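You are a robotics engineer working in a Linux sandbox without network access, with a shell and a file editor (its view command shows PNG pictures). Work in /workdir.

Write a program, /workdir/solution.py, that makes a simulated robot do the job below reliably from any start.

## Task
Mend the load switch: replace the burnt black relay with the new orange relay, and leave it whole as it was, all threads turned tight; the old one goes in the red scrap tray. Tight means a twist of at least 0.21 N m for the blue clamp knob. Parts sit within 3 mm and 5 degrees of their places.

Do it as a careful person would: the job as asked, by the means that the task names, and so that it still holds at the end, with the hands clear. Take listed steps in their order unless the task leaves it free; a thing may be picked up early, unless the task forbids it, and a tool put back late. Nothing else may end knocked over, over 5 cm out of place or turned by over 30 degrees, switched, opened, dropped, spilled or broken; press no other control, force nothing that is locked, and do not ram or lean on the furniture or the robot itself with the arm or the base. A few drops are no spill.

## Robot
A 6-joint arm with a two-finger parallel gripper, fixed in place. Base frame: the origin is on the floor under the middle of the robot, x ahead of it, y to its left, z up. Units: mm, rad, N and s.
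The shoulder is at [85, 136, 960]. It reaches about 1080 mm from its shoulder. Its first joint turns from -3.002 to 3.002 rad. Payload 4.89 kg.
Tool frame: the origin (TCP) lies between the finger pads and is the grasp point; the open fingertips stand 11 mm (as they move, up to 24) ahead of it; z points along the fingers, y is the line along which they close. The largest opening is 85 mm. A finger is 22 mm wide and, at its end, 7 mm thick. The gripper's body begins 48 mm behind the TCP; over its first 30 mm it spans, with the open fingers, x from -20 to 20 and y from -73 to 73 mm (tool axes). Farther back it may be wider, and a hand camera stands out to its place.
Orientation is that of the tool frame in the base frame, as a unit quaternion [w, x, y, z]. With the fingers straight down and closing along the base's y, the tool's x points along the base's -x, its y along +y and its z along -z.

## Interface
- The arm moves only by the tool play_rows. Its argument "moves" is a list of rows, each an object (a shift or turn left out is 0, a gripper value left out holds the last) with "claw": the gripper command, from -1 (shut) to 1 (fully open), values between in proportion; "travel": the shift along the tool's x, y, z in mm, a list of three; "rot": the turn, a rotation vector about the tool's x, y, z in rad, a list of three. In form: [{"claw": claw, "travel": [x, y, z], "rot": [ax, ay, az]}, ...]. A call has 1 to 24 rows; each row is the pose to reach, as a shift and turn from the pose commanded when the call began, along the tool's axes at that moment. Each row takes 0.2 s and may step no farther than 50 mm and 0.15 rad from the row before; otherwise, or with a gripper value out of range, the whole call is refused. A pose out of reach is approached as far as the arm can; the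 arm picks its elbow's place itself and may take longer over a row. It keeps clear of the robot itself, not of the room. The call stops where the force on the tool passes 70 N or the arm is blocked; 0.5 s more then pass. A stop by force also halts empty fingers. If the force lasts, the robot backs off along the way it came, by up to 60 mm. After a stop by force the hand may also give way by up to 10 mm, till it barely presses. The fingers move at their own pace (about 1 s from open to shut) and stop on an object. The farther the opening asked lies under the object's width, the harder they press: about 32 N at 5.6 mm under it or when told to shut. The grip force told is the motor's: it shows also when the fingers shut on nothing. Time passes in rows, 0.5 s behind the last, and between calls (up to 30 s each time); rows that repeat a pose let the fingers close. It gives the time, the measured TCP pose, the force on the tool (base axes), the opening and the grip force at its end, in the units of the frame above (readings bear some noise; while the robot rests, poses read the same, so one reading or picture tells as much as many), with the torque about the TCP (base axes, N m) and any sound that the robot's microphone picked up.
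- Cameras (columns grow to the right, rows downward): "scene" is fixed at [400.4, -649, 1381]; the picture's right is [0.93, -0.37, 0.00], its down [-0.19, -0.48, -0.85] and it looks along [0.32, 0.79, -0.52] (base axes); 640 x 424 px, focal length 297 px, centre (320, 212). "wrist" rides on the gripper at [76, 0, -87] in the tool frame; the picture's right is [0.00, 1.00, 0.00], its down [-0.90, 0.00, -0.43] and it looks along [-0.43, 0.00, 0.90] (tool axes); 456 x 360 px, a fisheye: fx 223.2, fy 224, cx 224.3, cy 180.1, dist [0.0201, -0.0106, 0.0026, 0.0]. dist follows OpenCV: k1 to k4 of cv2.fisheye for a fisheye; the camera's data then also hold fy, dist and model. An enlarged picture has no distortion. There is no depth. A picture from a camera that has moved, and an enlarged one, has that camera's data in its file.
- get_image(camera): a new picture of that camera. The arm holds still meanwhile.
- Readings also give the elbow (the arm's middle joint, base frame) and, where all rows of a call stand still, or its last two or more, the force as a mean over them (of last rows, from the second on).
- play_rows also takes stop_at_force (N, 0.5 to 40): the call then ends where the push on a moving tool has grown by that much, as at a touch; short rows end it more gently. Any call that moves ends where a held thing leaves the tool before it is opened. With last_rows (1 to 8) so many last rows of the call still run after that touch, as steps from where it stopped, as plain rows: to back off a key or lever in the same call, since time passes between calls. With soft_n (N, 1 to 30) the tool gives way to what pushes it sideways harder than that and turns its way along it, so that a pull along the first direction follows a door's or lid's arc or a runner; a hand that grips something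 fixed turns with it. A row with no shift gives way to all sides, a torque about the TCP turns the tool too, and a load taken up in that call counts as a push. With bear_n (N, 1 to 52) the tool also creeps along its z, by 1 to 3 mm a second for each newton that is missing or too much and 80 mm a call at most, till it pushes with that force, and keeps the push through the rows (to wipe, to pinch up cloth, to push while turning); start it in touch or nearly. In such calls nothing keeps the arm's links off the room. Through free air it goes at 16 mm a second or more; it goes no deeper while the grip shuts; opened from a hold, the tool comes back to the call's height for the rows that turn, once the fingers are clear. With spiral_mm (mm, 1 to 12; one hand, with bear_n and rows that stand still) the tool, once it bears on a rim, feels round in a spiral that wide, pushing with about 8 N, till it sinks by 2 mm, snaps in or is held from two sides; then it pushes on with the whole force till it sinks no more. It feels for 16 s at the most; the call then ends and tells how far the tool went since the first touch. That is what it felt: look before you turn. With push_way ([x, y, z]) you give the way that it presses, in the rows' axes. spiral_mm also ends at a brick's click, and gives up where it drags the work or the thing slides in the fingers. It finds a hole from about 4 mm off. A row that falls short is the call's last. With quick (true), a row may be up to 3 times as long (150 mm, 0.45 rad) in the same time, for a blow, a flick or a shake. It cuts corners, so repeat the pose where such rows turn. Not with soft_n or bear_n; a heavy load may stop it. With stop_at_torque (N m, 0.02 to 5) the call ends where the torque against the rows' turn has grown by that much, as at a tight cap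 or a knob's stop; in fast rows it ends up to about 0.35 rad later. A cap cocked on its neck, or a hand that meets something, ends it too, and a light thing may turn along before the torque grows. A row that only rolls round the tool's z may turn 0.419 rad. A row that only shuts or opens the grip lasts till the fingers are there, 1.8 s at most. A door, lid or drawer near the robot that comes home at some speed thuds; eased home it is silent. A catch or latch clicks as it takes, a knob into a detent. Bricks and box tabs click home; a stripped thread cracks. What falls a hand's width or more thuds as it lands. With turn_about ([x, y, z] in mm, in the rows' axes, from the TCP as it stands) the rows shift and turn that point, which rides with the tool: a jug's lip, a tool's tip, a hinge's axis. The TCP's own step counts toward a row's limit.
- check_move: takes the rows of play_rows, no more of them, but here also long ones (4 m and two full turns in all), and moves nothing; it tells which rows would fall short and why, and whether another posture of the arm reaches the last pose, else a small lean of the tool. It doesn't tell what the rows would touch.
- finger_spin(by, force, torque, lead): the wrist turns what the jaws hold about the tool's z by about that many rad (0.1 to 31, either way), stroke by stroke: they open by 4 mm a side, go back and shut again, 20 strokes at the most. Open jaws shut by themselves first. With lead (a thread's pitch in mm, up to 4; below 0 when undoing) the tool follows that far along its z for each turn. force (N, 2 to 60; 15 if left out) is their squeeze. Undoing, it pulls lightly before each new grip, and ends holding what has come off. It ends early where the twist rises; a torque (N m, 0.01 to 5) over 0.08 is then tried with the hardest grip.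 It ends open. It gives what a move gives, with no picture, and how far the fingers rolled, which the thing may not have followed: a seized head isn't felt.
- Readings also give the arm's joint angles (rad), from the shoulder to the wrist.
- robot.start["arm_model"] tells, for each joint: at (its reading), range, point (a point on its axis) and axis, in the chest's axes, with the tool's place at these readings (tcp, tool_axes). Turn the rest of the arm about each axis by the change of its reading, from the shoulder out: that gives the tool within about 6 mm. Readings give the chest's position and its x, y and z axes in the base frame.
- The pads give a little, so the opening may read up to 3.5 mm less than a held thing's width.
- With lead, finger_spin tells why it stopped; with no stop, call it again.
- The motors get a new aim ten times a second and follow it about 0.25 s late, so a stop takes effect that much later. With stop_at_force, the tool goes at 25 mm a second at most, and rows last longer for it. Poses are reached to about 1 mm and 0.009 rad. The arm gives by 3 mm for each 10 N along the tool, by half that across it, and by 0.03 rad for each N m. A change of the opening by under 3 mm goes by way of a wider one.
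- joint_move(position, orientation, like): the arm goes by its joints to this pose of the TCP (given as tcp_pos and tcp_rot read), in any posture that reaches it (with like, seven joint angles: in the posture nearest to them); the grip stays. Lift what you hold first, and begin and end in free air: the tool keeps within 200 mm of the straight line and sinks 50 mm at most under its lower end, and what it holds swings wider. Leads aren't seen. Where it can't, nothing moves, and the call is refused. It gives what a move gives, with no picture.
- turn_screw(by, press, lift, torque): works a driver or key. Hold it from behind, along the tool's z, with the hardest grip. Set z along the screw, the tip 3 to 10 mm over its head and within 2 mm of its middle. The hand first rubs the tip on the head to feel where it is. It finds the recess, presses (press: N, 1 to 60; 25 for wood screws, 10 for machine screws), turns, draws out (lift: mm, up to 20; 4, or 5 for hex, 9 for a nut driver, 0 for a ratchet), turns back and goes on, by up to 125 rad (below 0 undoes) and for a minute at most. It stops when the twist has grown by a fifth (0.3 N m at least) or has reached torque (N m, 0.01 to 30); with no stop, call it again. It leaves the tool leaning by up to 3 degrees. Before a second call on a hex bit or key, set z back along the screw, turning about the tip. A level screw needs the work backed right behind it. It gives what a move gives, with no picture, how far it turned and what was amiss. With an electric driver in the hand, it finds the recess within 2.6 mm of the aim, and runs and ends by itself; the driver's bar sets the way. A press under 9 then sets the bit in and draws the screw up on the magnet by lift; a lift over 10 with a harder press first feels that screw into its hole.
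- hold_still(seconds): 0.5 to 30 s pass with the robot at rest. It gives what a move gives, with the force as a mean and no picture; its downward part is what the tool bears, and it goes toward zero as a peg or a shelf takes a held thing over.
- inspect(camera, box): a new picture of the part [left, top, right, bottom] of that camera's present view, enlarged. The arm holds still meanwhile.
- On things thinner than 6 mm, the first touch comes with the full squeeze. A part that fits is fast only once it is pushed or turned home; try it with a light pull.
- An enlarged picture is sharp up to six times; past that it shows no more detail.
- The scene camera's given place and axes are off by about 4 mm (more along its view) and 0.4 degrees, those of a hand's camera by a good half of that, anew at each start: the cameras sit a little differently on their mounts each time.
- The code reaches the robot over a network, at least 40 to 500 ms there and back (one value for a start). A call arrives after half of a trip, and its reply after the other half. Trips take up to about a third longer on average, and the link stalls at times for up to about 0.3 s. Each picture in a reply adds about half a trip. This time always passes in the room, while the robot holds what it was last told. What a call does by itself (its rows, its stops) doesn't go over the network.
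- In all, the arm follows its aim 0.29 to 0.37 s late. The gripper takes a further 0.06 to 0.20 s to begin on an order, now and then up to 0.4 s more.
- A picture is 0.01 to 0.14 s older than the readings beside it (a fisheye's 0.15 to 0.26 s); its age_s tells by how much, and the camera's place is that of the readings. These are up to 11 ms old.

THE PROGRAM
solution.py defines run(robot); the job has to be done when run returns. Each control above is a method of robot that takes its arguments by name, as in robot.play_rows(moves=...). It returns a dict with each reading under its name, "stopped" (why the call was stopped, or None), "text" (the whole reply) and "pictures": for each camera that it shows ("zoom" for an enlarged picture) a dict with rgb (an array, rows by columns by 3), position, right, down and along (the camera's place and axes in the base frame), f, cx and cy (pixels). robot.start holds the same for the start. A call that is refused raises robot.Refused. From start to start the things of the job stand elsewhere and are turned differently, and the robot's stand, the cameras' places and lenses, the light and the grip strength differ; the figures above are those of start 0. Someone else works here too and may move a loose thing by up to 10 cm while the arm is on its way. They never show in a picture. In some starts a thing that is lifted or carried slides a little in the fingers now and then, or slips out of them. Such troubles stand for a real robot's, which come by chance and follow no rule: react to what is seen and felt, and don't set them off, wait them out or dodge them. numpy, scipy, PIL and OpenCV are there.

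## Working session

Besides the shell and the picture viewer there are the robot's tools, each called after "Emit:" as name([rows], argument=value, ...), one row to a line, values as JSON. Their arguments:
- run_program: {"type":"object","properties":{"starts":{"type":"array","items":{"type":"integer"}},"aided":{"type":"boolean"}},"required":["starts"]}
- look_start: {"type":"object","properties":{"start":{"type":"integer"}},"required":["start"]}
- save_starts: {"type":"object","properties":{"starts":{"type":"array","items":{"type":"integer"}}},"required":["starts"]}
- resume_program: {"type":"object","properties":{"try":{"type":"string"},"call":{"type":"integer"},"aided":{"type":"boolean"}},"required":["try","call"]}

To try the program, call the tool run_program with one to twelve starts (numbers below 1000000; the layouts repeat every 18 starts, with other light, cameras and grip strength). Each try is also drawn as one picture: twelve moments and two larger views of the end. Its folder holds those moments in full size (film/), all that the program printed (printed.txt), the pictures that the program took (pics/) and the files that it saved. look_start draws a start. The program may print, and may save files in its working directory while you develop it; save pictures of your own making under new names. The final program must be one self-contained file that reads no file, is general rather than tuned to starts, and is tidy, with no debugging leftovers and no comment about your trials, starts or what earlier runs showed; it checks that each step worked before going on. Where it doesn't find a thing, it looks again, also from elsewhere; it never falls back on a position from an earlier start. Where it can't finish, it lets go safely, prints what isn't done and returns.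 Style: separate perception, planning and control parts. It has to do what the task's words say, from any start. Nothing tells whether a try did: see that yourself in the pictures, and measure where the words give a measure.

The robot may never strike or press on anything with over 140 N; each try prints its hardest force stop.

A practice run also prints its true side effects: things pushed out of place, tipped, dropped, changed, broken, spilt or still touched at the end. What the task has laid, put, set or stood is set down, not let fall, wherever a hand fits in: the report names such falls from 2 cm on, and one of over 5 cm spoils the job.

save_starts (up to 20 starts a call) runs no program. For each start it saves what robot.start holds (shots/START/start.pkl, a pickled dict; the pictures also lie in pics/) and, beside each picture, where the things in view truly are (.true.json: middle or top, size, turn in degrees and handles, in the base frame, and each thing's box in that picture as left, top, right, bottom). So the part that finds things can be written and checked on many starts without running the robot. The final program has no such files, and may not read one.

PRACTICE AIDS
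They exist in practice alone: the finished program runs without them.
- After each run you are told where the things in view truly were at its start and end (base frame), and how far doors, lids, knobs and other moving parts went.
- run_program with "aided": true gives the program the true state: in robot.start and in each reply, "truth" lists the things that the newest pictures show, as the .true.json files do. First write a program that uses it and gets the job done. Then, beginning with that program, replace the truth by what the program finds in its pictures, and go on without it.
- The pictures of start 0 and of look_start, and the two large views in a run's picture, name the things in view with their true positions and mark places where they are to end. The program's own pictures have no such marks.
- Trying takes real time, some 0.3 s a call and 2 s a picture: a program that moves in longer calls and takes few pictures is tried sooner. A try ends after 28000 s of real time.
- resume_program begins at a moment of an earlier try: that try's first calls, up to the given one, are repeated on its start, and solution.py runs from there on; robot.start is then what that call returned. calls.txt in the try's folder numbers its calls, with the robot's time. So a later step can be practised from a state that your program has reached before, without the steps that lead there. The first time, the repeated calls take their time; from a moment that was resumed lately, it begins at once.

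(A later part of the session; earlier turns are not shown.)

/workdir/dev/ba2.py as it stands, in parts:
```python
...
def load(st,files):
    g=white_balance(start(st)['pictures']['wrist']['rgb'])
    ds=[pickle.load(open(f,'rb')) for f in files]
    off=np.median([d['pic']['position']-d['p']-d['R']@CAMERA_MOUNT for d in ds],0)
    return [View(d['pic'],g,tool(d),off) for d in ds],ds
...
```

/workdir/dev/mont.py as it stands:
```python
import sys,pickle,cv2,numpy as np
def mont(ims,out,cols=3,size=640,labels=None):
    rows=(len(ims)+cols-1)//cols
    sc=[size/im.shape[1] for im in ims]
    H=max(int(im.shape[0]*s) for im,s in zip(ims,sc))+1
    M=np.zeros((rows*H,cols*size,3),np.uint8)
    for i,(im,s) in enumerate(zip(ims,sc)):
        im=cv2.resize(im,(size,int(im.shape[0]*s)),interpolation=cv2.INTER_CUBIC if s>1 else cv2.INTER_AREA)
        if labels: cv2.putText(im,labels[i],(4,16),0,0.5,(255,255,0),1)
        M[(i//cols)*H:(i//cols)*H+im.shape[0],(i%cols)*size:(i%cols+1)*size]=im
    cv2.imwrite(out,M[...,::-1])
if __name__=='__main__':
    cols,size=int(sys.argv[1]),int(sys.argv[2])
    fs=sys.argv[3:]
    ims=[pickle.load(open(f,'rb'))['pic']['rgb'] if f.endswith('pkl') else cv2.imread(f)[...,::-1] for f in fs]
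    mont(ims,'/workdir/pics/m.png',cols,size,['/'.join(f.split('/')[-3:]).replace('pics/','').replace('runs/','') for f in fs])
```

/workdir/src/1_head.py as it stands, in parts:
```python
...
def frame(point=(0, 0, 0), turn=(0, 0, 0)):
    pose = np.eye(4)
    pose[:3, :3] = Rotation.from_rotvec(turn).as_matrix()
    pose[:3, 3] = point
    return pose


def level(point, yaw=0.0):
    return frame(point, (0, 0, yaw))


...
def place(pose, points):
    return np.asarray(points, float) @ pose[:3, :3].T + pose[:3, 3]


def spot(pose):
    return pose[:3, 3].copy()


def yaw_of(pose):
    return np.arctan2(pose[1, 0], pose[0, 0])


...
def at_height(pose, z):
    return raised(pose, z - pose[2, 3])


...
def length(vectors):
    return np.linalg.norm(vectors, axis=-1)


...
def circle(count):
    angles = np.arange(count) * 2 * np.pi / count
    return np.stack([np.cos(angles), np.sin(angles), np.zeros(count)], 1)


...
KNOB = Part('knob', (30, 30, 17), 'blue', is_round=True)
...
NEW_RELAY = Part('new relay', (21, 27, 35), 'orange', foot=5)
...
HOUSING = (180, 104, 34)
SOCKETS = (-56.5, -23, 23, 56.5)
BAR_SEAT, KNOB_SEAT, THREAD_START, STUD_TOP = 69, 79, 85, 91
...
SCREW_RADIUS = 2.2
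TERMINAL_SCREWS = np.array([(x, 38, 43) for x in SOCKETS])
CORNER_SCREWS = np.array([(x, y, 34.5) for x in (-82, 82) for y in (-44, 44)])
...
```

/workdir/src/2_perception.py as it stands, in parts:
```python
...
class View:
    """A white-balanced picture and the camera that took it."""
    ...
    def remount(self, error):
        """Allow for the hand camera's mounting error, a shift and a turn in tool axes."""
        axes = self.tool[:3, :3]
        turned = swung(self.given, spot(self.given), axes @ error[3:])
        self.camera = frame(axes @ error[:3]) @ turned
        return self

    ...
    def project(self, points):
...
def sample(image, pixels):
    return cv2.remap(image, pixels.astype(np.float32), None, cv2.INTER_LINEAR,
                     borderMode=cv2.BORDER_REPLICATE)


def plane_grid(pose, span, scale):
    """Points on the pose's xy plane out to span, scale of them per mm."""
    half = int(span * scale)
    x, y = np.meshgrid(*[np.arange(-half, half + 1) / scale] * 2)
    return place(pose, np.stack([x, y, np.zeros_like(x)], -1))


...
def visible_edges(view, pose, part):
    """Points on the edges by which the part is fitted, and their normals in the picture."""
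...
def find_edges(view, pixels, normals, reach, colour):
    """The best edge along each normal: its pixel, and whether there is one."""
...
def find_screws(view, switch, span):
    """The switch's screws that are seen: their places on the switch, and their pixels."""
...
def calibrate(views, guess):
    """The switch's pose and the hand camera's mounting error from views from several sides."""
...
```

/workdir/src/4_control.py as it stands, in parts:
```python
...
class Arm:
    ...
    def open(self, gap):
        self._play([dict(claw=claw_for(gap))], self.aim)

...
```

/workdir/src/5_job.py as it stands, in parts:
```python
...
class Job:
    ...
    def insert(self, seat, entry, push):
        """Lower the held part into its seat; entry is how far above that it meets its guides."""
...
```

```bash
cd /workdir && cut -c1-230 runs/013_start0/log.txt | sed "s/\['//; s/', '/>/; s/'\]//" | awk 'NR<45 || (NR>62 && NR<215)'
```

```text
== find_switch
     4.9 fly>move  n19 [ 534.1  611.9 1019.9] y-128 e [0.8 1.5 0.1] F [-0.1  0.4 -0.9] M-0.03 g 85.2   
v001_survey []
     8.9 fly>move  n15 [  0.    0.1 150.3] y135 e [-0.   0.1 -0.3] F [ 0.7 -0.5  0.2] M-0.01 g 85.2   
v002_find_switch []
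    12.7 fly>move  n14 [ -0.3  49.4 160.3] y-130 e [ 0.8  0.4 -0.3] F [-0.6  0.3  0.1] M0.02 g 85.2   
v003_find_switch []
    16.3 fly>move  n13 [ -0.   56.6 159.9] y-46 e [ 0.1 -0.1 -0.5] F [-0.2  0.1  0.8] M0.00 g 85.2   
v004_find_switch []
    18.2 fly>move  n5 [  0.5   0.2 145.1] y-46 e [ 0.2 -0.  -0.1] F [ 0.6 -0.3 -0.5] M0.00 g 85.2   
v005_find_switch []
    calibrate ('[526.6 554.9 799.1] y-45.2 t0.0', array([ 0.1, -0.5,  0.5, -1.8,  3.9,  1.5]))
== remove_knob
    22.0 fly>move  n13 [ -1.4  10.2 220.2] y-130 e [-0.3  0.5 -0.2] F [0.1 1.4 0.1] M-0.01 g 85.2   
v006_survey []
    25.7 fly>move  n13 [  0.2   0.6 127.8] y-45 e [ 0.2 -0.6 -0.3] F [-0.2  0.2  0.3] M-0.01 g 60.6   
v007_watch_switch []
    fit_switch [526.5 554.8 799.1] y-45.2 t0.0
    27.3 straddle_knob>move n3 [  0.6   0.3 126.1] y-46 e [ 0.6 -0.3 -0.1] F [ 1.1 -0.1 -0.2] M0.00 g 41.3   
    28.7 straddle_knob>settle n3 [ -0.5  -0.2 126.2] y-45 e [-0.5  0.2 -0.2] F [-0.3  0.1 -0.4] M0.00 g 41.3   
    30.1 straddle_knob>settle n3 [ -0.6  -0.2 126.1] y-45 e [-0.6  0.2 -0.1] F [-0.3  0.  -0.1] M0.00 g 41.3   
    31.6 straddle_knob>settle n3 [  0.6   0.2 126.1] y-46 e [ 0.6 -0.2 -0.1] F [ 0.2 -0.4 -1. ] M-0.03 g 41.3   
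    32.9 straddle_knob>settle n3 [  0.5   0.2 126.1] y-45 e [ 0.5 -0.2 -0.1] F [-0.4 -0.5 -0.2] M-0.04 g 41.3   
    35.1 straddle_knob>feel n7 [ -0.2  -0.1 105.7] y-45 e [-0.2  0.1  0.3] F [0.1 0.3 0.2] M0.03 g 41.3   
    36.1 knob_stroke>open n1 [ -0.2  -0.1 105.7] y-45 e [-0.2  0.1  0.3] F [-0.7 -0.2 -0.1] M0.03 g 41.3   
    39.6 knob_stroke>roll n13 [ -0.2  -0.3 105.5] y56 e [-0.2 -0.3  0.5] F [-0.5  0.1 -0.4] M0.04 g 41.3   
    41.0 knob_stroke>settle n3 [ -0.4  -0.3 106.2] y55 e [-0.2 -0.4 -0.2] F [-0.2  0.2 -0.1] M-0.01 g 41.3   
    42.4 knob_stroke>settle n3 [  0.3   0.2 106.4] y55 e [ 0.1  0.3 -0.4] F [ 0.2 -0.4 -0.6] M0.01 g 41.3   
    43.8 knob_stroke>settle n3 [  0.5   0.1 105.4] y56 e [-0.   0.5  0.6] F [-0.4  0.  -0.5] M0.03 g 41.3   
    45.2 knob_stroke>settle n3 [ -0.3  -0.3 106.4] y55 e [-0.3 -0.4 -0.4] F [0.6 0.4 0. ] M-0.02 g 41.3   
    46.8 knob_stroke>shut n2 [  0.2  -0.2 106.5] y55 e [-0.2  0.2 -0.5] F [ 2.9 -2.6  0.7] M-0.01 g 29.7   
    50.8 knob_stroke>roll n16 [ -0.1  -0.3 107.4] y23 e [-0.3  0.  -0.5] F [-0.2 -0.2 -0.1] M0.00 g 29.7   
    52.2 knob_stroke>open n1 [ -0.1  -0.3 107.4] y23 e [-0.3  0.  -0.5] F [-0.3  0.7 -0.3] M0.01 g 41.4   
    56.2 knob_stroke>roll n16 [ -0.2   0.  107.1] y56 e [ 0.1 -0.2 -0.2] F [1.3 0.4 0.3] M-0.02 g 41.4   
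    57.8 knob_stroke>shut n2 [  0.1   0.1 107.3] y56 e [ 0.1  0.1 -0.4] F [ 1.1  0.3 -0.1] M-0.02 g 30.1   
    61.8 knob_stroke>roll n16 [ -0.    0.2 108.3] y23 e [ 0.2 -0.1 -0.5] F [ 0.7 -0.3  0.7] M-0.02 g 30.1   
    63.0 knob_stroke>open n1 [ -0.1   0.2 107.9] y23 e [ 0.1 -0.2 -0.1] F [ 0.4 -1.   0.5] M-0.02 g 40.9   
    67.0 knob_stroke>roll n16 [ -0.   -0.1 107.8] y56 e [-0. -0. -0.] F [-0.4  0.3 -0.1] M0.02 g 40.9   
    68.6 knob_stroke>shut n2 [  0.2   0.  107.9] y56 e [-0.   0.2 -0.1] F [ 1.  -0.2 -0.8] M0.00 g 29.4   
    72.6 knob_stroke>roll n16 [ -0.    0.1 108.8] y23 e [ 0.1 -0.1 -0.1] F [ 0.4 -0.2  0.1] M-0.03 g 29.4   
    74.0 knob_stroke>open n1 [ -0.    0.1 108.8] y23 e [ 0.1 -0.1 -0.1] F [ 0.4  0.3 -0.5] M-0.02 g 40.7   
    78.0 knob_stroke>roll n16 [ -0.7  -0.1 108.6] y56 e [ 0.  -0.7  0.1] F [-0.4  0.3  0.4] M-0.03 g 40.7   
    79.4 knob_stroke>settle n3 [  0.5   0.1 108.9] y56 e [-0.   0.5 -0.2] F [-0.3 -0.1  0.1] M-0.01 g 40.7   
    81.0 knob_stroke>shut n2 [  0.4   0.1 109. ] y55 e [ 0.   0.4 -0.3] F [-1.   1.8  0.2] M0.06 g 28.4   
   127.4 fly>move  n11 [-119.8  -95.8  130. ] y-45 e [ 0.1 -0.   0.6] F [-0.1  0.6  0. ] M-0.02 g 28.9   
v008_gauge [('blue cl', [375.0, 572.0, 912.0], 16.0, 0)]
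    fit_held ('[-0.   0.  18.1] y67.8 t0.1>->', '[-4.3  0.4 23.2] y67.9 t5.9', 'world', '[370.6 575.4 906. ] y-113.3 t5.8')
   129.3 set_down>move n3 [-113.   -95.5   75.3] y-45 e [0.4 0.1 0.7] F [-0.1  0.  -0.6] M-0.02 g 28.9   
   131.7 set_down>feel n8 [-113.3  -95.6   38.4] y-45 e [0.1 0.2 0.7] F [ 0.1  0.3 -0.6] M0.02 g 28.9   
   134.4 set_down>feel n11 [-113.8  -95.6   27.9] y-45 e [-1.   0.1 -4.8] F [ 0.1  0.6 -0.1] M0.00 g 28.9  stopped in row 10: the force on the tool changed by as much as was asked; the commanded pose now lies on the row's l
   135.8 let_go>open n1 [-113.8  -95.6   27.8] y-45 e [0.  0.  0.1] F [-0.2  0.5 -0.7] M0.01 g 40.6   
== remove_bar
   137.6 rise>move n5 [-113.3  -95.7  127.2] y-45 e [0.5 0.1 0.2] F [-0.8 -0.6  0.6] M-0.03 g 40.8   
   141.0 fly>move  n13 [ -1.1   9.4 219.5] y-130 e [0.5 0.2 0.5] F [ 1.2 -0.5  0.4] M0.00 g 85.2   
v009_survey []
   144.7 fly>move  n13 [ -0.6   0.8 127.4] y-46 e [-0.6 -0.8  0.1] F [ 0.8  1.  -0.3] M-0.01 g 60.5   
v010_watch_switch []
    fit_switch [526.5 554.7 799.1] y-45.2 t0.0
   146.3 close_on>move n3 [ -0.4  -0.1 110.5] y-45 e [-0.4  0.1 -0. ] F [ 0.4  0.4 -0.1] M-0.04 g 31.3   
   148.3 close_on>feel n6 [ 0.2 -0.1 94.2] y-45 e [0.2 0.1 0.3] F [ 1.  -0.4 -0.7] M0.00 g 31.3   
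   149.9 close_on>shut n2 [ 0.2 -0.1 94.2] y-45 e [0.2 0.1 0.3] F [ 0.6 -0.5 -0.3] M0.05 g 18.3   
   152.6 remove_bar>feel n9 [ -0.1   0.4 119.3] y-45 e [-0.1 -0.4  0.2] F [ 0.7 -0.4 -0.1] M-0.01 g 18.3   
   153.6 rise>move n1 [ -0.1   0.1 128.8] y-45 e [-0.1 -0.1  0.6] F [ 0.3 -0.1 -0.9] M-0.01 g 18.3   
   155.4 fly>move  n5 [ 24.  -99.7 129.2] y-45 e [-0.  -0.2  0.2] F [ 0.1 -1.1 -0.3] M0.06 g 18.3   
v011_gauge [('clamp b', [473.0, 468.0, 909.0], -45.0, 0)]
    fit_held ('[-0.3  0.  20.2] y0.1 t0.2>->', '[-0.1  0.1 20. ] y0.2 t0.4', 'world', '[472.1 467.7 908.3] y-45.2 t0.4')
   157.1 set_down>move n3 [ 24.6 -98.8  69.9] y-45 e [ 0.6 -1.   0. ] F [-0.6  0.4 -0.6] M0.01 g 18.3   
   159.5 set_down>feel n8 [ 24.3 -99.5  32.4] y-45 e [ 0.3 -0.2  0.5] F [ 0.2 -0.3 -0.7] M0.00 g 18.3   
   161.8 set_down>feel n11 [ 24.2 -99.7  25.2] y-45 e [ 0.1 -0.  -8.2] F [-0.4  0.3  0.2] M0.01 g 18.3  stopped in row 8: the force on the tool changed by as much as was asked; the commanded pose now lies on the row's line,
   163.2 let_go>open n1 [ 24.  -99.7  25.3] y-45 e [-0.1  0.  -0.1] F [-0.2  0.2 -1.4] M-0.01 g 30.5   
== scrap_burnt_relay
   165.2 rise>move n6 [ 25.6 -99.8 127.4] y-45 e [1.4 0.1 0.1] F [0.4 0.5 0.3] M-0.01 g 30.5   
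   167.0 fly>move  n5 [ 21.2  -1.4 127.6] y-45 e [ 1.2  1.4 -0.1] F [0.2 0.6 0.1] M-0.02 g 60.1   
v012_watch_switch []
    fit_switch [526.6 554.8 799.1] y-45.3 t0.0
   168.8 close_on>move n4 [ 23.8  -0.5 100.8] y-45 e [ 0.8  0.5 -0.3] F [ 0.1 -0.3 -0.2] M0.00 g 40.3   
   170.2 close_on>settle n3 [23.1  0.3 99.8] y-46 e [ 0.1 -0.3  0.7] F [-0.5 -0.4  0.1] M0.02 g 40.3   
   171.6 close_on>settle n3 [ 22.7  -0.1 100.9] y-45 e [-0.3  0.1 -0.4] F [ 0.1 -0.1 -0.4] M0.03 g 40.3   
   174.4 close_on>feel n10 [23.5  0.4 72.4] y-45 e [ 0.5 -0.4  0.1] F [-1.6  0.  -0.1] M0.01 g 40.3   
   176.0 close_on>shut n2 [23.4  0.4 72.4] y-45 e [ 0.4 -0.4  0.1] F [ 0.3  0.3 -0.6] M0.00 g 26.6   
   178.4 scrap_burnt_relay>feel n8 [22.6  0.8 87.9] y-45 e [-0.4 -0.8 -0.4] F [-0.1 -0.9  0.4] M0.00 g 26.6 pop  
   179.8 rise>move n3 [ 22.5   0.1 142.8] y-45 e [-0.5 -0.1 -0.3] F [ 0.6 -0.1 -0.5] M0.00 g 26.6   
   181.8 fly>move  n6 [129.6 -29.8 143.6] y-45 e [-0.4 -0.2 -1.1] F [-0.7 -0.2  0. ] M-0.05 g 26.6   
v013_scrap_burnt_relay []
   183.8 fly>move  n5 [225.8   2.2 143.3] y-45 e [-0.6 -0.2 -0.8] F [ 0.1  0.6 -0.6] M0.00 g 26.6   
   185.2 set_down>move n3 [225.8   2.4  88.8] y-45 e [-0.6 -0.4 -1.4] F [ 0.8 -0.9 -0.8] M-0.01 g 26.6   
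   187.7 set_down>feel n8 [226.3   2.9  51.7] y-45 e [-0.1 -0.9 -1.3] F [ 0.5  0.1 -0.3] M0.03 g 26.6   
   190.1 set_down>feel n11 [226.6   2.7  42.5] y-45 e [ 0.2 -0.7 -8.1] F [0.6 0.3 0.9] M0.00 g 26.6  stopped in row 9: the force on the tool changed by as much as was asked; the commanded pose now lies on the row's line, as
   191.5 let_go>open n1 [226.6   2.7  42.5] y-45 e [-0.  0.  0.] F [-0.4  0.7  0.4] M0.02 g 39.0   
== fit_new_relay
   193.3 rise>move n5 [225.5   2.3 127.6] y-45 e [-1.1  0.4 -0.1] F [ 0.5 -0.1 -1. ] M0.00 g 39.0   
   197.5 fly>move  n17 [-252.2 -119.   127.7] y0 e [-0.3  0.9 -0.2] F [ 0.1 -0.3 -0.3] M0.00 g 59.9   
v014_look_at [('orange ', [267.0, 650.0, 817.0], 178.0, 0)]
    fit_resting [266.4 649.1 814.7] y-2.0 t0.0
   199.7 close_on>move n5 [-250.1 -119.2   64.6] y-2 e [-0.5  0.7 -0. ] F [ 0.4  0.3 -0.9] M0.00 g 40.9   
   201.1 close_on>settle n3 [-250.2 -118.5   64.8] y-2 e [-0.1  0.  -0.2] F [-1.1  0.6 -0.3] M0.04 g 40.9   
   202.5 close_on>settle n3 [-250.1 -118.5   64.9] y-2 e [ 0.   0.  -0.3] F [-0.5 -0.8  0.4] M0.01 g 40.9   
   205.3 close_on>feel n10 [-250.1 -118.6   36.7] y-2 e [-0.1  0.1 -0.1] F [-0.6  0.1 -0.2] M-0.02 g 40.9   
   206.9 close_on>shut n2 [-250.1 -118.6   36.8] y-2 e [-0.1  0.1 -0.2] F [0.4 0.6 0.8] M-0.01 g 26.9   
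   208.9 rise>move n6 [-250.7 -117.9  142.7] y-2 e [-0.  -0.8  0.1] F [ 0.  -0.3 -0.4] M-0.02 g 26.9   
   211.9 fly>move  n11 [ 24.1   1.4 142.4] y-45 e [ 1.1 -1.4  0.4] F [ 0.6  0.6 -0.5] M0.00 g 26.9   
v015_watch_switch []
    fit_switch [526.4 554.9 799.1] y-45.2 t0.0
v016_gauge [('orange ', [545.0, 538.0, 923.0], 135.0, 0)]
    fit_held ('[ 0.2  0.  21.2] y-0.2 t0.3>->', '[-0.5  0.4 21.1] y0.0 t2.5', 'world', '[543.7 538.6 920.3] y-45.3 t2.6')
   214.2 insert>move n4 [23.4  0.9 92.4] y-45 e [ 0.8 -0.5  1.2] F [-0.3  0.3 -0.8] M0.00 g 26.9   
   215.8 insert>feel n4 [22.9  0.8 81.7] y-45 e [ 0.3 -0.4  0.8] F [-0.3 -0.3 -0.4] M0.00 g 26.9   
   217.2 insert>settle n3 [22.   0.7 82.5] y-45 e [-0.5 -0.3  0. ] F [ 0.4 -0.1 -0.9] M0.00 g 26.9   
   218.6 insert>settle n3 [22.6 -0.2 82.7] y-45 e [ 0.1  0.5 -0.2] F [ 0.2 -0.5 -0.8] M-0.01 g 26.9   
   220.0 insert>settle n3 [22.   0.8 82.3] y-45 e [-0.5 -0.4  0.2] F [-0.2  0.   0.1] M0.00 g 26.9   
   221.4 insert>settle n3 [22.7 -0.1 82.2] y-45 e [0.1 0.5 0.3] F [ 0.   0.  -0.9] M-0.01 g 26.9   
   224.1 insert>feel n12 [22.   0.2 74.2] y-45 e [-0.3  0.2 -5.7] F [-0.3  0.8  0.2] M-0.03 g 26.9  stopped in row 11: the force on the tool changed by as much as was asked; the commanded pose now lies on the row's line, as
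   226.1 insert>bear n6 [21.6  0.4 70.4] y-45 e [-0.5 -0.2  3.8] F [-6.   1.9 17.9] M-0.03 g 26.9 snap  
   228.2 let_go>open n1 [21.6  0.4 70.4] y-45 e [-0.  0.  0.] F [ 0.4 -0.4  0. ] M-0.01 g 38.6   
== fit_bar
   229.6 rise>move n3 [ 21.9  -0.3 118.2] y-45 e [0.  0.7 9.3] F [-0.1  0.4 -1.1] M0.01 g 38.6   
   230.6 rise>move n1 [ 22.   -0.3 128.3] y-45 e [ 0.2 -0.  -0.8] F [ 0.3  0.1 -0.2] M-0.01 g 38.6   
   232.4 fly>move  n5 [ 24.6 -99.8 128.2] y-45 e [ 0.2 -0.2 -0.7] F [-0.4  0.1 -0.5] M0.02 g 59.9   
v017_look_at [('clamp b', [472.0, 468.0, 805.0], -45.0, 0)]
    find_bar [472.3 467.  804.1] y-45.2 t0.4
   234.7 close_on>move n6 [ 24.8 -99.6  42.3] y-45 e [ 0.5 -0.7 -0.1] F [ 0.1  0.1 -0.4] M0.07 g 31.9   
   236.0 close_on>settle n3 [  24.2 -100.5   42.5] y-45 e [-0.1  0.2 -0.3] F [ 0.5  0.3 -0.1] M0.01 g 31.9   
   238.0 close_on>feel n6 [  24.2 -100.2   26.2] y-45 e [-0.1 -0.1 -0. ] F [ 0.3  0.2 -0.1] M-0.02 g 31.9   
   239.6 close_on>shut n2 [  24.6 -101.2   26.1] y-45 e [0.3 0.9 0.1] F [-0.2 -0.5  0. ] M-0.02 g 17.9   
   241.6 rise>move n6 [  24.4 -101.1  130.8] y-45 e [0.1 0.8 0.2] F [-0.3  0.  -0.2] M0.00 g 17.9   
   243.4 fly>move  n5 [ -0.1  -0.9 129.8] y-45 e [-0.1  0.9  1.2] F [-1.  -0.3 -0.2] M0.02 g 17.9   
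v018_watch_switch []
    fit_switch [526.5 554.7 799.1] y-45.2 t0.0
v019_gauge [('clamp b', [526.0, 554.0, 909.0], -45.0, 0), ('load sw', [527.0, 555.0, 845.0], -45.0, 0)]
    fit_held ('[-0.2  0.  21.1] y-0.0 t0.6>->', '[ 0.2  0.1 21.1] y0.3 t0.6', 'world', '[525.3 554.2 907.8] y-45.6 t0.4')
   244.9 insert>move n1 [ -0.1  -1.1 130.7] y-45 e [-0.1  1.3  0.4] F [-0.1 -1.1 -0.9] M-0.01 g 17.9   
   246.5 insert>feel n4 [ -0.5   0.2 120. ] y-45 e [-0.5 -0.   0.1] F [ 0.1  0.5 -0.9] M-0.02 g 17.9   
   247.9 insert>settle n3 [  0.4   0.5 119.8] y-45 e [ 0.4 -0.3  0.3] F [-0.3  0.1 -1. ] M0.00 g 17.9   
   249.3 insert>settle n3 [ -0.2  -0.1 120.7] y-45 e [-0.3  0.3 -0.6] F [-0.8 -0.1 -0.3] M0.01 g 17.9   
   250.7 insert>settle n3 [ -0.5   0.5 119.4] y-45 e [-0.5 -0.3  0.7] F [ 0.1  0.  -1.4] M0.01 g 17.9   
   252.1 insert>settle n3 [  0.8   0.  120.7] y-45 e [ 0.7  0.2 -0.6] F [-0.1  0.4 -1.1] M0.02 g 17.9   
   257.8 insert>feel n24 [ 0.5 -0.1 95.4] y-45 e [ 0.4  0.3 -3.1] F [1.  0.4 1. ] M0.00 g 17.9  stopped in row 24: the force on the tool changed by as much as was asked; the commanded pose now lies on the row's line, as far
   259.2 let_go>open n1 [ 0.6 -0.1 95.4] y-45 e [ 0.1  0.  -0. ] F [0.6 0.7 1.1] M0.00 g 29.5   
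== fit_knob
   260.4 rise>move n2 [  0.7  -0.2 127.4] y-45 e [0.2 0.1 0.1] F [0.5 0.3 0.3] M0.00 g 29.5   
   262.6 fly>move  n7 [-120.5  -95.4  128.8] y-75 e [-0.1 -0.4 -1.3] F [ 0.2 -0.2 -0.6] M0.01 g 60.3   
v020_look_at [('blue cl', [377.0, 569.0, 808.0], 18.0, 0)]
    fit_resting [376.3 570.7 803.5] y48.8 t0.0
   264.9 close_on>move n6 [-117.2  -94.9   45.1] y-75 e [-0.3 -0.3 -0.7] F [-1.  -0.8  1. ] M-0.01 g 43.4   
   266.3 close_on>settle n3 [-117.1  -96.    45.2] y-75 e [ 0.4  0.6 -0.8] F [-0.4  0.2 -0.8] M0.00 g 43.4   
   267.7 close_on>settle n3 [-117.4  -95.    44.2] y-75 e [-0.4 -0.1  0.2] F [ 0.6 -0.9  0.6] M0.00 g 43.4   
   270.3 close_on>feel n8 [-117.5  -94.7   22.8] y-75 e [-0.6 -0.4  0.1] F [ 0.7 -0.2  1.3] M0.01 g 43.4   
   272.1 close_on>shut n2 [-117.7  -95.1   24.4] y-75 e [-0.6  0.1 -1.5] F [ 0.3 -1.4  4.2] M-0.05 g 30.0   
   274.1 rise>move n6 [-116.7  -95.5  132.6] y-75 e [ 0.5 -0.1 -0. ] F [ 0.4  0.1 -0.7] M-0.02 g 30.0   
   276.3 fly>move  n7 [ -0.8   0.  132. ] y-45 e [-0.8 -0.   0.6] F [-0.7  0.1 -0.9] M-0.01 g 30.0   
v021_watch_switch []
    fit_switch [526.7 554.7 799.1] y-45.2 t0.0
v022_gauge [('clamp b', [527.0, 554.0, 874.0], -45.0, 0), ('blue cl', [527.0, 554.0, 916.0], 47.0, 0), ('load sw', [527.0, 555.0, 845.0], -45.0, 0)]
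    fit_held ('[ 0.6  0.  20. ] y-123.9 t0.2>->', '[-2.5  0.  20.4] y-123.8 t6.4', 'world', '[524.  557.  910.7] y78.5 t6.3')
   278.1 insert>move n1 [  4.1   0.1 133.3] y-45 e [-0.7 -0.   0.2] F [ 0.1  0.7 -0.3] M0.01 g 30.0   
   279.7 insert>feel n4 [  4.4   0.6 121.8] y-45 e [-0.2 -0.5  0.7] F [ 0.1 -0.6  0.3] M0.01 g 30.0   
   281.1 insert>settle n3 [  5.   -0.5 121.7] y-45 e [0.3 0.6 0.7] F [-0.3 -0.1 -0.1] M0.00 g 30.0   
   282.5 insert>settle n3 [  4.6   0.7 122.9] y-45 e [-0.2 -0.7 -0.4] F [-0.4 -0.5 -0.6] M0.03 g 30.0   
   283.9 insert>settle n3 [  4.9  -0.1 122.9] y-45 e [ 0.1  0.2 -0.5] F [0.  0.1 1. ] M0.05 g 30.0   
   285.2 insert>settle n3 [  5.   -0.3 122.9] y-45 e [ 0.2  0.3 -0.5] F [-0.5  0.7  0.1] M-0.01 g 30.0   
   287.9 insert>feel n11 [  4.9  -0.4 115. ] y-45 e [-0.5  0.5 -5.5] F [1.  0.3 0.7] M0.02 g 30.0  stopped in row 10: the force on the tool changed by as much as was asked; the commanded pose now lies on the row's line, as 
   289.2 let_go>open n1 [  4.9  -0.4 115. ] y-45 e [ 0. -0.  0.] F [0.  0.  0.7] M-0.01 g 42.2   
== tighten_knob
   290.3 rise>move n1 [  4.6   0.4 127.2] y-45 e [-0.3 -0.8  0.3] F [ 0.8 -0.5 -0.1] M-0.03 g 42.2   
   291.7 fly>move  n3 [  0.5   0.5 127. ] y-45 e [ 0.5 -0.5  0.5] F [-0.4 -0.1  0.1] M0.00 g 60.6   
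v023_watch_switch []
    fit_switch [526.8 554.6 799.1] y-45.2 t0.0
   293.3 straddle_knob>move n3 [  0.3   0.3 132.3] y-45 e [ 0.3 -0.3 -0.3] F [1.4 0.3 0.1] M0.00 g 41.7   
   294.7 straddle_knob>settle n3 [  0.3   0.3 132.2] y-45 e [ 0.3 -0.3 -0.2] F [-0.4  1.3  0.3] M-0.03 g 41.7   
   296.1 straddle_knob>settle n3 [ -0.6  -0.3 131.2] y-45 e [-0.6  0.3  0.8] F [ 0.1 -0.5  0.6] M-0.02 g 41.7   
   297.5 straddle_knob>settle n3 [  0.3   0.2 132.2] y-45 e [ 0.3 -0.2 -0.2] F [-0.1  0.7  0.3] M0.00 g 41.7   
   298.9 straddle_knob>settle n3 [  0.3   0.2 132.2] y-45 e [ 0.3 -0.2 -0.2] F [-0.7 -0.3  0.3] M0.00 g 41.7   
   301.1 straddle_knob>feel n7 [ -0.1   0.2 112.2] y-45 e [-0.1 -0.2 -0.2] F [ 0.4  0.6 -0.3] M0.00 g 41.7   
   302.1 knob_stroke>open n1 [ -0.1   0.2 112.2] y-45 e [-0.1 -0.2 -0.2] F [-0.7 -0.5 -0.5] M0.02 g 41.7   
   303.7 knob_stroke>roll n4 [ -0.2   0.1 112. ] y23 e [-0.  -0.2 -0. ] F [0.4 0.1 0.1] M-0.02 g 41.7   
   305.1 knob_stroke>settle n3 [ -0.3  -0.  112.1] y23 e [-0.1 -0.3 -0.1] F [ 0.  -0.4 -0.2] M-0.01 g 41.7   
   306.5 knob_stroke>settle n3 [ -0.2   0.1 112.1] y23 e [ 0.1 -0.2 -0.1] F [-0.2  0.8 -0.4] M-0.01 g 41.7   
   308.5 knob_stroke>shut n2 [ -0.2   0.6 112. ] y23 e [ 0.5 -0.4 -0. ] F [-2.1  1.5 -0.3] M-0.02 g 5.7   
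   309.7 rise>move n1 [  0.2  -0.2 126.1] y23 e [-0.1  0.3  1.4] F [ -0.2   0.1 -16.1] M0.01 g 5.7   
   312.7 fly>move  n11 [  0.3  -0.2 127.6] y-45 e [ 0.3  0.2 -0.1] F [-0.5 -0.7 -0.2] M0.00 g 60.1   
v024_watch_switch []
    fit_switch [526.7 553.8 799.1] y-49.7 t0.0
   314.4 straddle_knob>move n3 [  0.4  -0.6 132. ] y-49 e [ 0.4  0.6 -0. ] F [-0.1 -0.8  0.3] M-0.01 g 41.3   
   315.8 straddle_knob>settle n3 [ -0.    0.4 132. ] y-50 e [-0.  -0.4 -0. ] F [ 0.1 -0.3  0.3] M-0.02 g 41.3   
   317.2 straddle_knob>settle n3 [ -0.1   0.4 132.1] y-50 e [-0.1 -0.4 -0.1] F [-0.1  0.4  0.4] M-0.02 g 41.3   
   318.6 straddle_knob>settle n3 [  0.2  -0.6 131.8] y-49 e [0.2 0.6 0.2] F [-0.3  0.4 -0.1] M0.01 g 41.3   
   320.0 straddle_knob>settle n3 [ -0.    0.5 131.9] y-49 e [-0.  -0.5  0.1] F [ 0.5 -0.3  1. ] M0.03 g 41.3   
   322.2 straddle_knob>feel n7 [ -0.1   0.3 111.9] y-49 e [-0.1 -0.3  0.1] F [0.2 0.5 0.1] M0.01 g 41.3   
   323.2 knob_stroke>open n1 [ -0.1   0.3 112.1] y-49 e [-0.1 -0.3 -0.1] F [ 0.4 -0.6 -0.1] M-0.01 g 41.3   
   325.0 knob_stroke>roll n5 [ -0.1   0.3 112. ] y22 e [ 0.3 -0.2 -0. ] F [ 0.2  0.5 -0.1] M0.02 g 41.3   
   327.0 knob_stroke>shut n2 [ -0.3   0.4 112.1] y22 e [ 0.2 -0.4 -0.1] F [-0.5  1.2  0.8] M0.00 g 5.6   
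   328.1 rise>move n1 [ -0.    0.  126.1] y22 e [ 0.  -0.1  1.4] F [ -0.2   0.3 -15.3] M0.04 g 5.6   
   331.1 fly>move  n11 [ -0.7   0.5 128.2] y-50 e [-0.7 -0.5 -0.7] F [0.7 0.1 0.2] M-0.01 g 59.8   
v025_watch_switch []
    fit_switch [525.1 552.1 799.1] y-51.5 t0.0
   332.7 straddle_knob>move n3 [  0.1   0.9 132.2] y-52 e [ 0.1 -0.9 -0.2] F [0.5 0.1 0.2] M-0.01 g 41.0   
```

```bash
cd /workdir
grep -m1 -o "stopped in row.*" runs/013_start0/calls.txt | cut -c1-400; grep -n "bear_n" runs/013_start0/calls.txt | cut -c1-500; sed -n 45,62p runs/013_start0/log.txt | cut -c1-330 | grep -v -E "open|settle"
cat > dev/lib.py <<'E'
import sys,time,glob,pickle,json; sys.path.insert(0,'/workdir/dev')
exec(''.join(open('/workdir/src/'+f).read() for f in('1_head.py','2_perception.py','2b_parts.py','3_planning.py')))
from mont import mont
np.set_printoptions(precision=2,suppress=True,linewidth=170)
def V(pat):
    out=[]
    for f in sorted(glob.glob('/workdir/runs/'+pat+'*.pkl')):
        d=pickle.load(open(f,'rb')); v=View(d['pic'],d['gains'],d['tool'],d['offset']).remount(d['mount']); v.d=d; v.name=f.split('runs/')[1][:-4]; out.append(v)
    return out
def draw(v,part=None,T=None,im=None):
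    im=v.rgb.clip(0,255).astype(np.uint8).copy() if im is None else im
    if T is not None:
        for p in v.project(place(T,visible_edges(v,T,part)[0])): cv2.circle(im,tuple((p*16).clip(-9999,19999).astype(int).tolist()),10,(0,255,255),-1,cv2.LINE_AA,4)
    return im
def tr(v,name): return [t for t in v.d['truth'] or [] if t['name'].startswith(name)]
def ps(T): return 'None' if T is None else '%s y%.1f t%.1f'%(spot(T),np.degrees(yaw_of(T)),np.degrees(np.arccos(min(1,abs(T[2,2])))))
E
python3 - <<'E'
exec(open('/workdir/dev/lib.py').read())
vs=V('013_start0/v008')+V('013_start0/v022')+V('013_start0/v020')+V('013_start0/v016')+V('013_start0/v014')+V('013_start0/v004')
ims=[]
for v,part,n in zip(vs,(KNOB,KNOB,KNOB,NEW_RELAY,NEW_RELAY,None),('blue',)*3+('orange',)*3):
    if part is None: ims.append(draw(v)); continue
    t=min(tr(v,n),key=lambda t:length(np.array(t['centre'])-spot(v.tool)))
    ims.append(draw(v,part,level(t['centre'],np.radians(t['yaw']))))
mont(ims,'/workdir/pics/m.png',3,560)
E
```

```text
    85.0 ['knob_stroke', 'roll'] n16 [  0.1  -0.1 109.7] y23 e [-0.   0.1 -0.1] F [-3.3  0.3  0.8] M0.00 g 27.8   
    90.4 ['knob_stroke', 'roll'] n16 [  0.3   0.2 109.8] y55 e [ 0.1  0.3 -0.2] F [ 0.4 -0.2  0.4] M0.01 g 41.3   
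    92.0 ['knob_stroke', 'shut'] n2 [  0.2   0.1 109.9] y55 e [ 0.   0.3 -0.3] F [-1.1  0.9  0.3] M-0.02 g 29.8   
    96.0 ['knob_stroke', 'roll'] n16 [  0.    0.2 110.9] y23 e [ 0.2 -0.  -0.4] F [-3.8  1.2  0.7] M0.02 g 29.8   
   101.4 ['knob_stroke', 'roll'] n16 [  0.6   0.4 110.8] y56 e [ 0.3  0.7 -0.3] F [-0.5  0.2  0.2] M0.00 g 41.3   
   104.4 ['knob_stroke', 'shut'] n2 [ -0.    0.1 110.4] y56 e [ 0.1 -0.   0.1] F [ 0.3 -0.1  0.5] M0.00 g 30.0   
   108.4 ['knob_stroke', 'roll'] n16 [ -0.2   0.1 111.3] y23 e [ 0.  -0.2  0.1] F [ 3.1 -0.7  0.2] M-0.04 g 30.0   
   109.8 ['knob_is_caught', 'feel'] n4 [ -0.1   0.2 111.3] y23 e [ 0.1 -0.2  4.1] F [-0.7 -0.9  0.4] M0.05 g 30.0  stopped in row 4: the force on the tool changed by as much as was asked; the commanded pose now lies on the row's line, as far along as the tool got 
   110.8 ['knob_is_caught', 'move'] n1 [ -0.1   0.2 111.3] y23 e [ 0.  -0.   0.1] F [ 0.7  0.5 -0.1] M0.04 g 30.0   
   116.2 ['knob_stroke', 'roll'] n16 [ -0.4   0.  111.2] y56 e [-0.1 -0.3  0.2] F [-0.8 -0.3  0.1] M0.00 g 40.6   
   117.8 ['knob_stroke', 'shut'] n2 [  0.1   0.1 111.3] y56 e [-0.1  0.2  0.1] F [ 0.5 -1.4  0.5] M-0.02 g 28.9   
   121.8 ['knob_stroke', 'roll'] n16 [ -0.3   0.1 111.9] y23 e [-0.1 -0.2  0.4] F [-1.1 -1.  -0.5] M0.00 g 28.9   
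   123.4 ['knob_is_caught', 'feel'] n4 [ -0.    0.1 115.9] y23 e [-0.   0.1  0.4] F [-0.1  0.3  0.3] M-0.01 g 28.9   
   124.4 ['rise', 'move'] n1 [ -0.8  -0.1 130.4] y23 e [-0.5 -0.5  0.2] F [ 0.1  0.1 -0.6] M0.00 g 28.9   
```

View /workdir/pics/m.png

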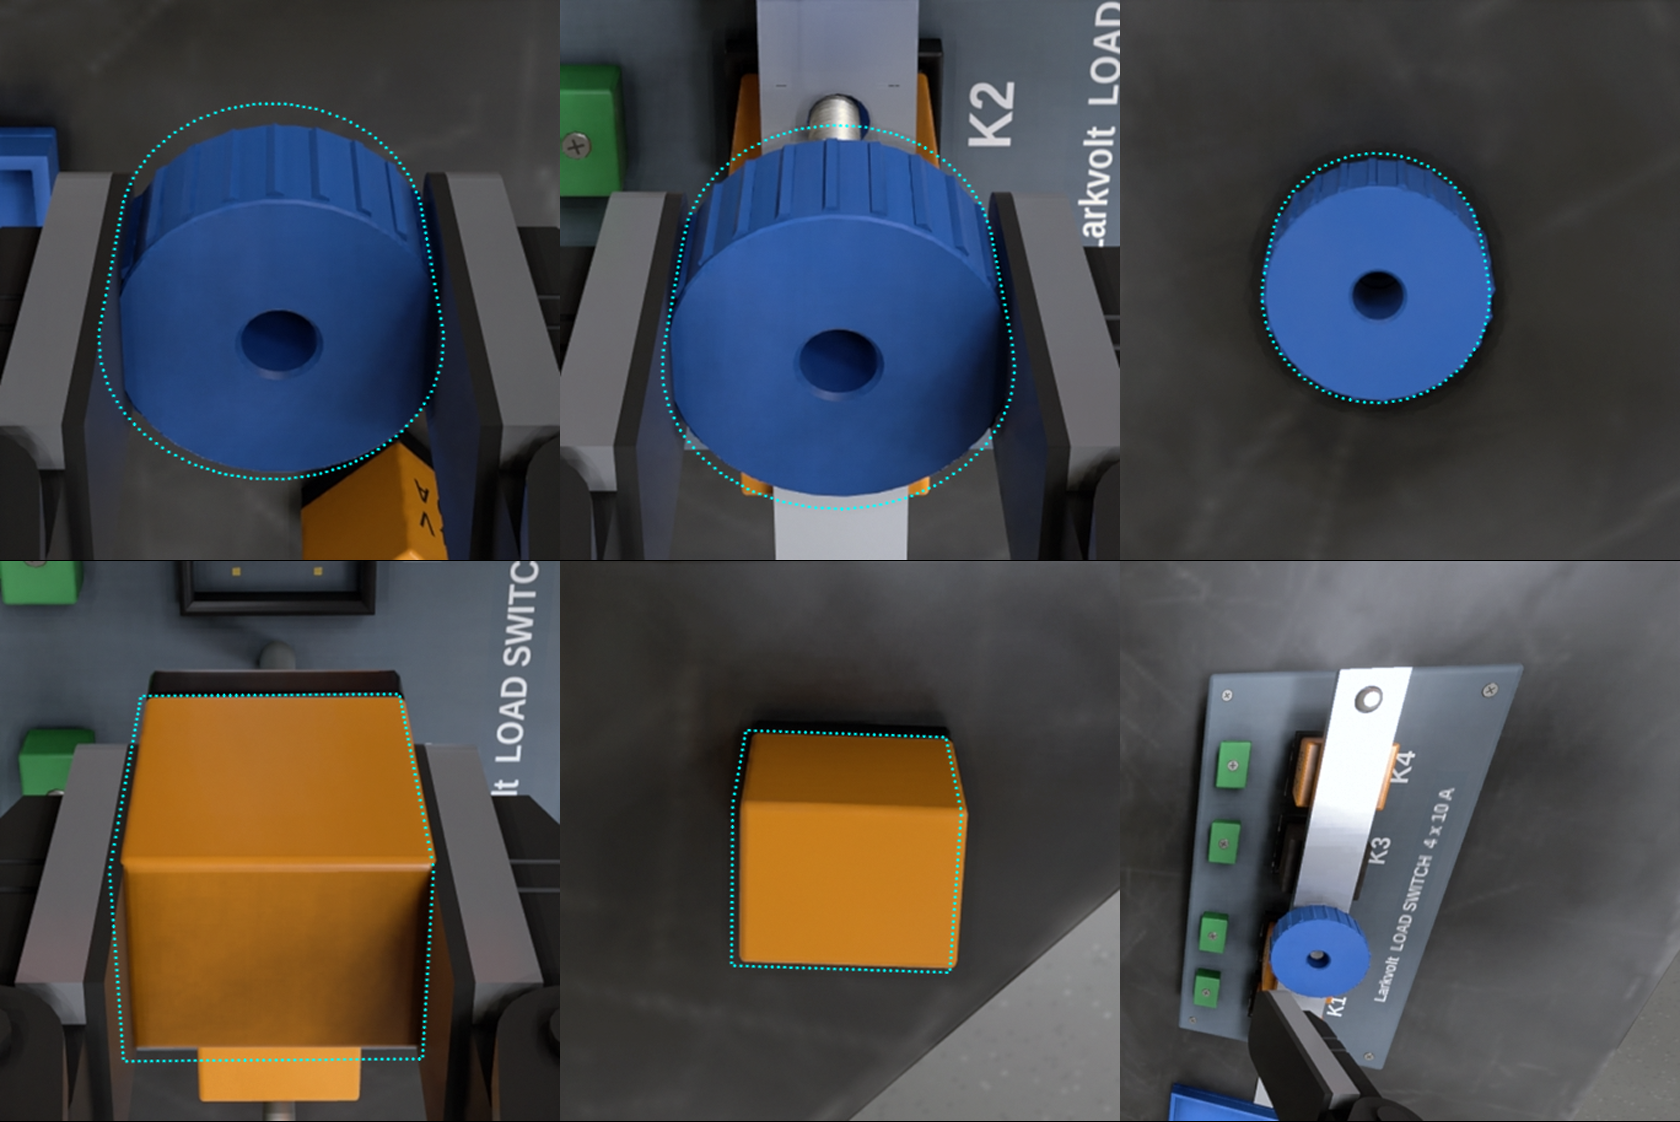

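```bash
cd /workdir && cat > dev/ba3.py <<'E'
exec(open('/workdir/dev/lib.py').read())
sets=[]
for run in sorted(glob.glob('/workdir/runs/0*_start*')):
    vs=V(run.split('/')[-1]+'/v*find_switch')[-4:]
    if len(vs)<4: continue
    S,e=calibrate(vs,vs[0].d['switch']); sets.append((vs,S,e,[find_screws(v.remount(e),S,3) for v in vs]))
def res(x):
    a,b,h,t1,t2,tv,th=x[:7]; r=[]
    for i,(vs,S,e,obs) in enumerate(sets):
        y=x[7+9*i:][:9]; T=at_height(S,800)@level((y[0],y[1],0),y[2]/100); m=e+y[3:]*[1,1,1,.005,.005,.005]
        for v,(P,px) in zip(vs,obs):
            Q=np.array([[np.sign(p[0])*a,np.sign(p[1])*b,h] if p[2]<40 else [np.sign(p[0])*(t1 if abs(p[0])<40 else t2),tv,th] for p in P]).reshape(-1,3)
            r+=list((v.remount(m).project(place(T,Q))-px).ravel()/.3)
        r+=list(m/[2,2,2,.004,.004,.004])
    return np.array(r)
s=least_squares(res,np.r_[82,44,35,23,56.5,38,44,np.zeros(9*len(sets))],loss='soft_l1')
C=np.linalg.inv(s.jac.T@s.jac); print(len(sets),s.x[:7],np.sqrt(np.diag(C))[:7],np.percentile(abs(s.fun)*.3,[50,90,100]))
for i,(vs,S,e,obs) in enumerate(sets): print(vs[0].name[:12],ps(at_height(S,800)@level((*s.x[7+9*i:][:2],0),s.x[9+9*i]/100)),[t['centre'] for t in tr(vs[0],'clamp')],(e*[1,1,1,200,200,200]+s.x[10+9*i:][:6])*[1,1,1,5,5,5],[len(o[0]) for o in obs])
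E
python3 dev/ba3.py; grep -n -i "bear" runs/013_start0/calls.txt | cut -c1-300; tail -3 runs/013_start0/calls.txt | cut -c1-300
```

```text
1 [81.86 43.86 34.29 22.99 56.   37.96 43.1 ] [0.13 0.09 0.46 0.08 0.1  0.09 0.44] [0.08 0.27 0.78]
013_start0/v [526.59 554.87 800.  ] y-45.2 t0.0 [[527.0, 555.0, 874.0]] [ 0.03 -0.36  0.25 -1.32  3.59  1.69] [8, 7, 7, 6]
198 346.4 s play_rows
199 349.6 s play_rows
200 349.7 s inspect
```

```bash
cd /workdir && sed -i 's/SOCKETS = (-56.5, -23, 23, 56.5)/SOCKETS = (-56, -23, 23, 56)/; s/(x, 38, 43) for x in SOCKETS/(x, 38, 43.2) for x in SOCKETS/' src/1_head.py && cat > dev/dims.py <<'E'
exec(open('/workdir/dev/lib.py').read())
vs=V('013_start0/v*find_switch'); S,e=calibrate(vs,vs[0].d['switch']); print(ps(S),e*[1,1,1,1e3,1e3,1e3])
vs=[v.remount(e) for v in vs+V('013_start0/v007')]
def tangent_normals(v,T,pts,nrm):
    run=v.project(place(T,pts+np.cross(nrm,(0,0,.1))))-v.project(place(T,pts)); n=run[:,::-1]*(1,-1)/length(run)[:,None]
    return n*np.sign((n*(v.project(place(T,pts+nrm*.1))-v.project(place(T,pts)))).sum(1))[:,None]
def fitring(r,z,sel,reach):
    x=np.array([0,0,z,r],float); c=circle(90)
    for it in range(4):
        obs=[]
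        for v in vs:
            P=c*x[3]+x[:3]; n=tangent_normals(v,S,P,c); k=sel(v,place(S,P),c@S[:3,:3].T)
            ed,f=find_edges(v,v.project(place(S,P)),n,reach,None); obs.append((v,c[f&k],ed[f&k],n[f&k]))
        s=least_squares(lambda x:np.concatenate([((v.project(place(S,c_*x[3]+x[:3]))-ed)*n).sum(1) for v,c_,ed,n in obs]),x,loss='cauchy',f_scale=.5); x=s.x
    print(x,len(s.fun),np.median(abs(s.fun)))
fitring(14.5,96,lambda v,P,n:np.ones(len(P),bool),3)
fitring(3.3,96,lambda v,P,n:np.ones(len(P),bool),2)
fitring(14.5,79,lambda v,P,n:((spot(v.camera)-P)*n).sum(1)>15,3)
v=V('013_start0/v020')[0].remount(e); w=V('013_start0/v022')[0].remount(e)
ims=[]
for u,T in((v,level((377,569,817))),(w,level((527,554,924.5))),(vs[-1],S@frame((0,0,96)))):
    im=sample(u.rgb,u.project(plane_grid(T,18,16))).clip(0,255).astype(np.uint8).copy()
    for r in(3,14,15): cv2.circle(im,(288,288),r*16,(255,255,0),1)
    ims.append(im)
mont(ims,'/workdir/pics/m.png',3,577)
E
python3 dev/dims.py
```

```text
[526.62 554.89 799.18] y-45.2 t0.0 [-0.15 -0.55  0.35 -2.21  5.09  1.27]
[ 0.   -0.06 96.1  14.91] 445 0.30888982743679205
[-0.01 -0.1  95.74  3.46] 450 0.22563097568417076
[-0.64 -0.1  83.19 15.34] 132 0.35831736429230854
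```

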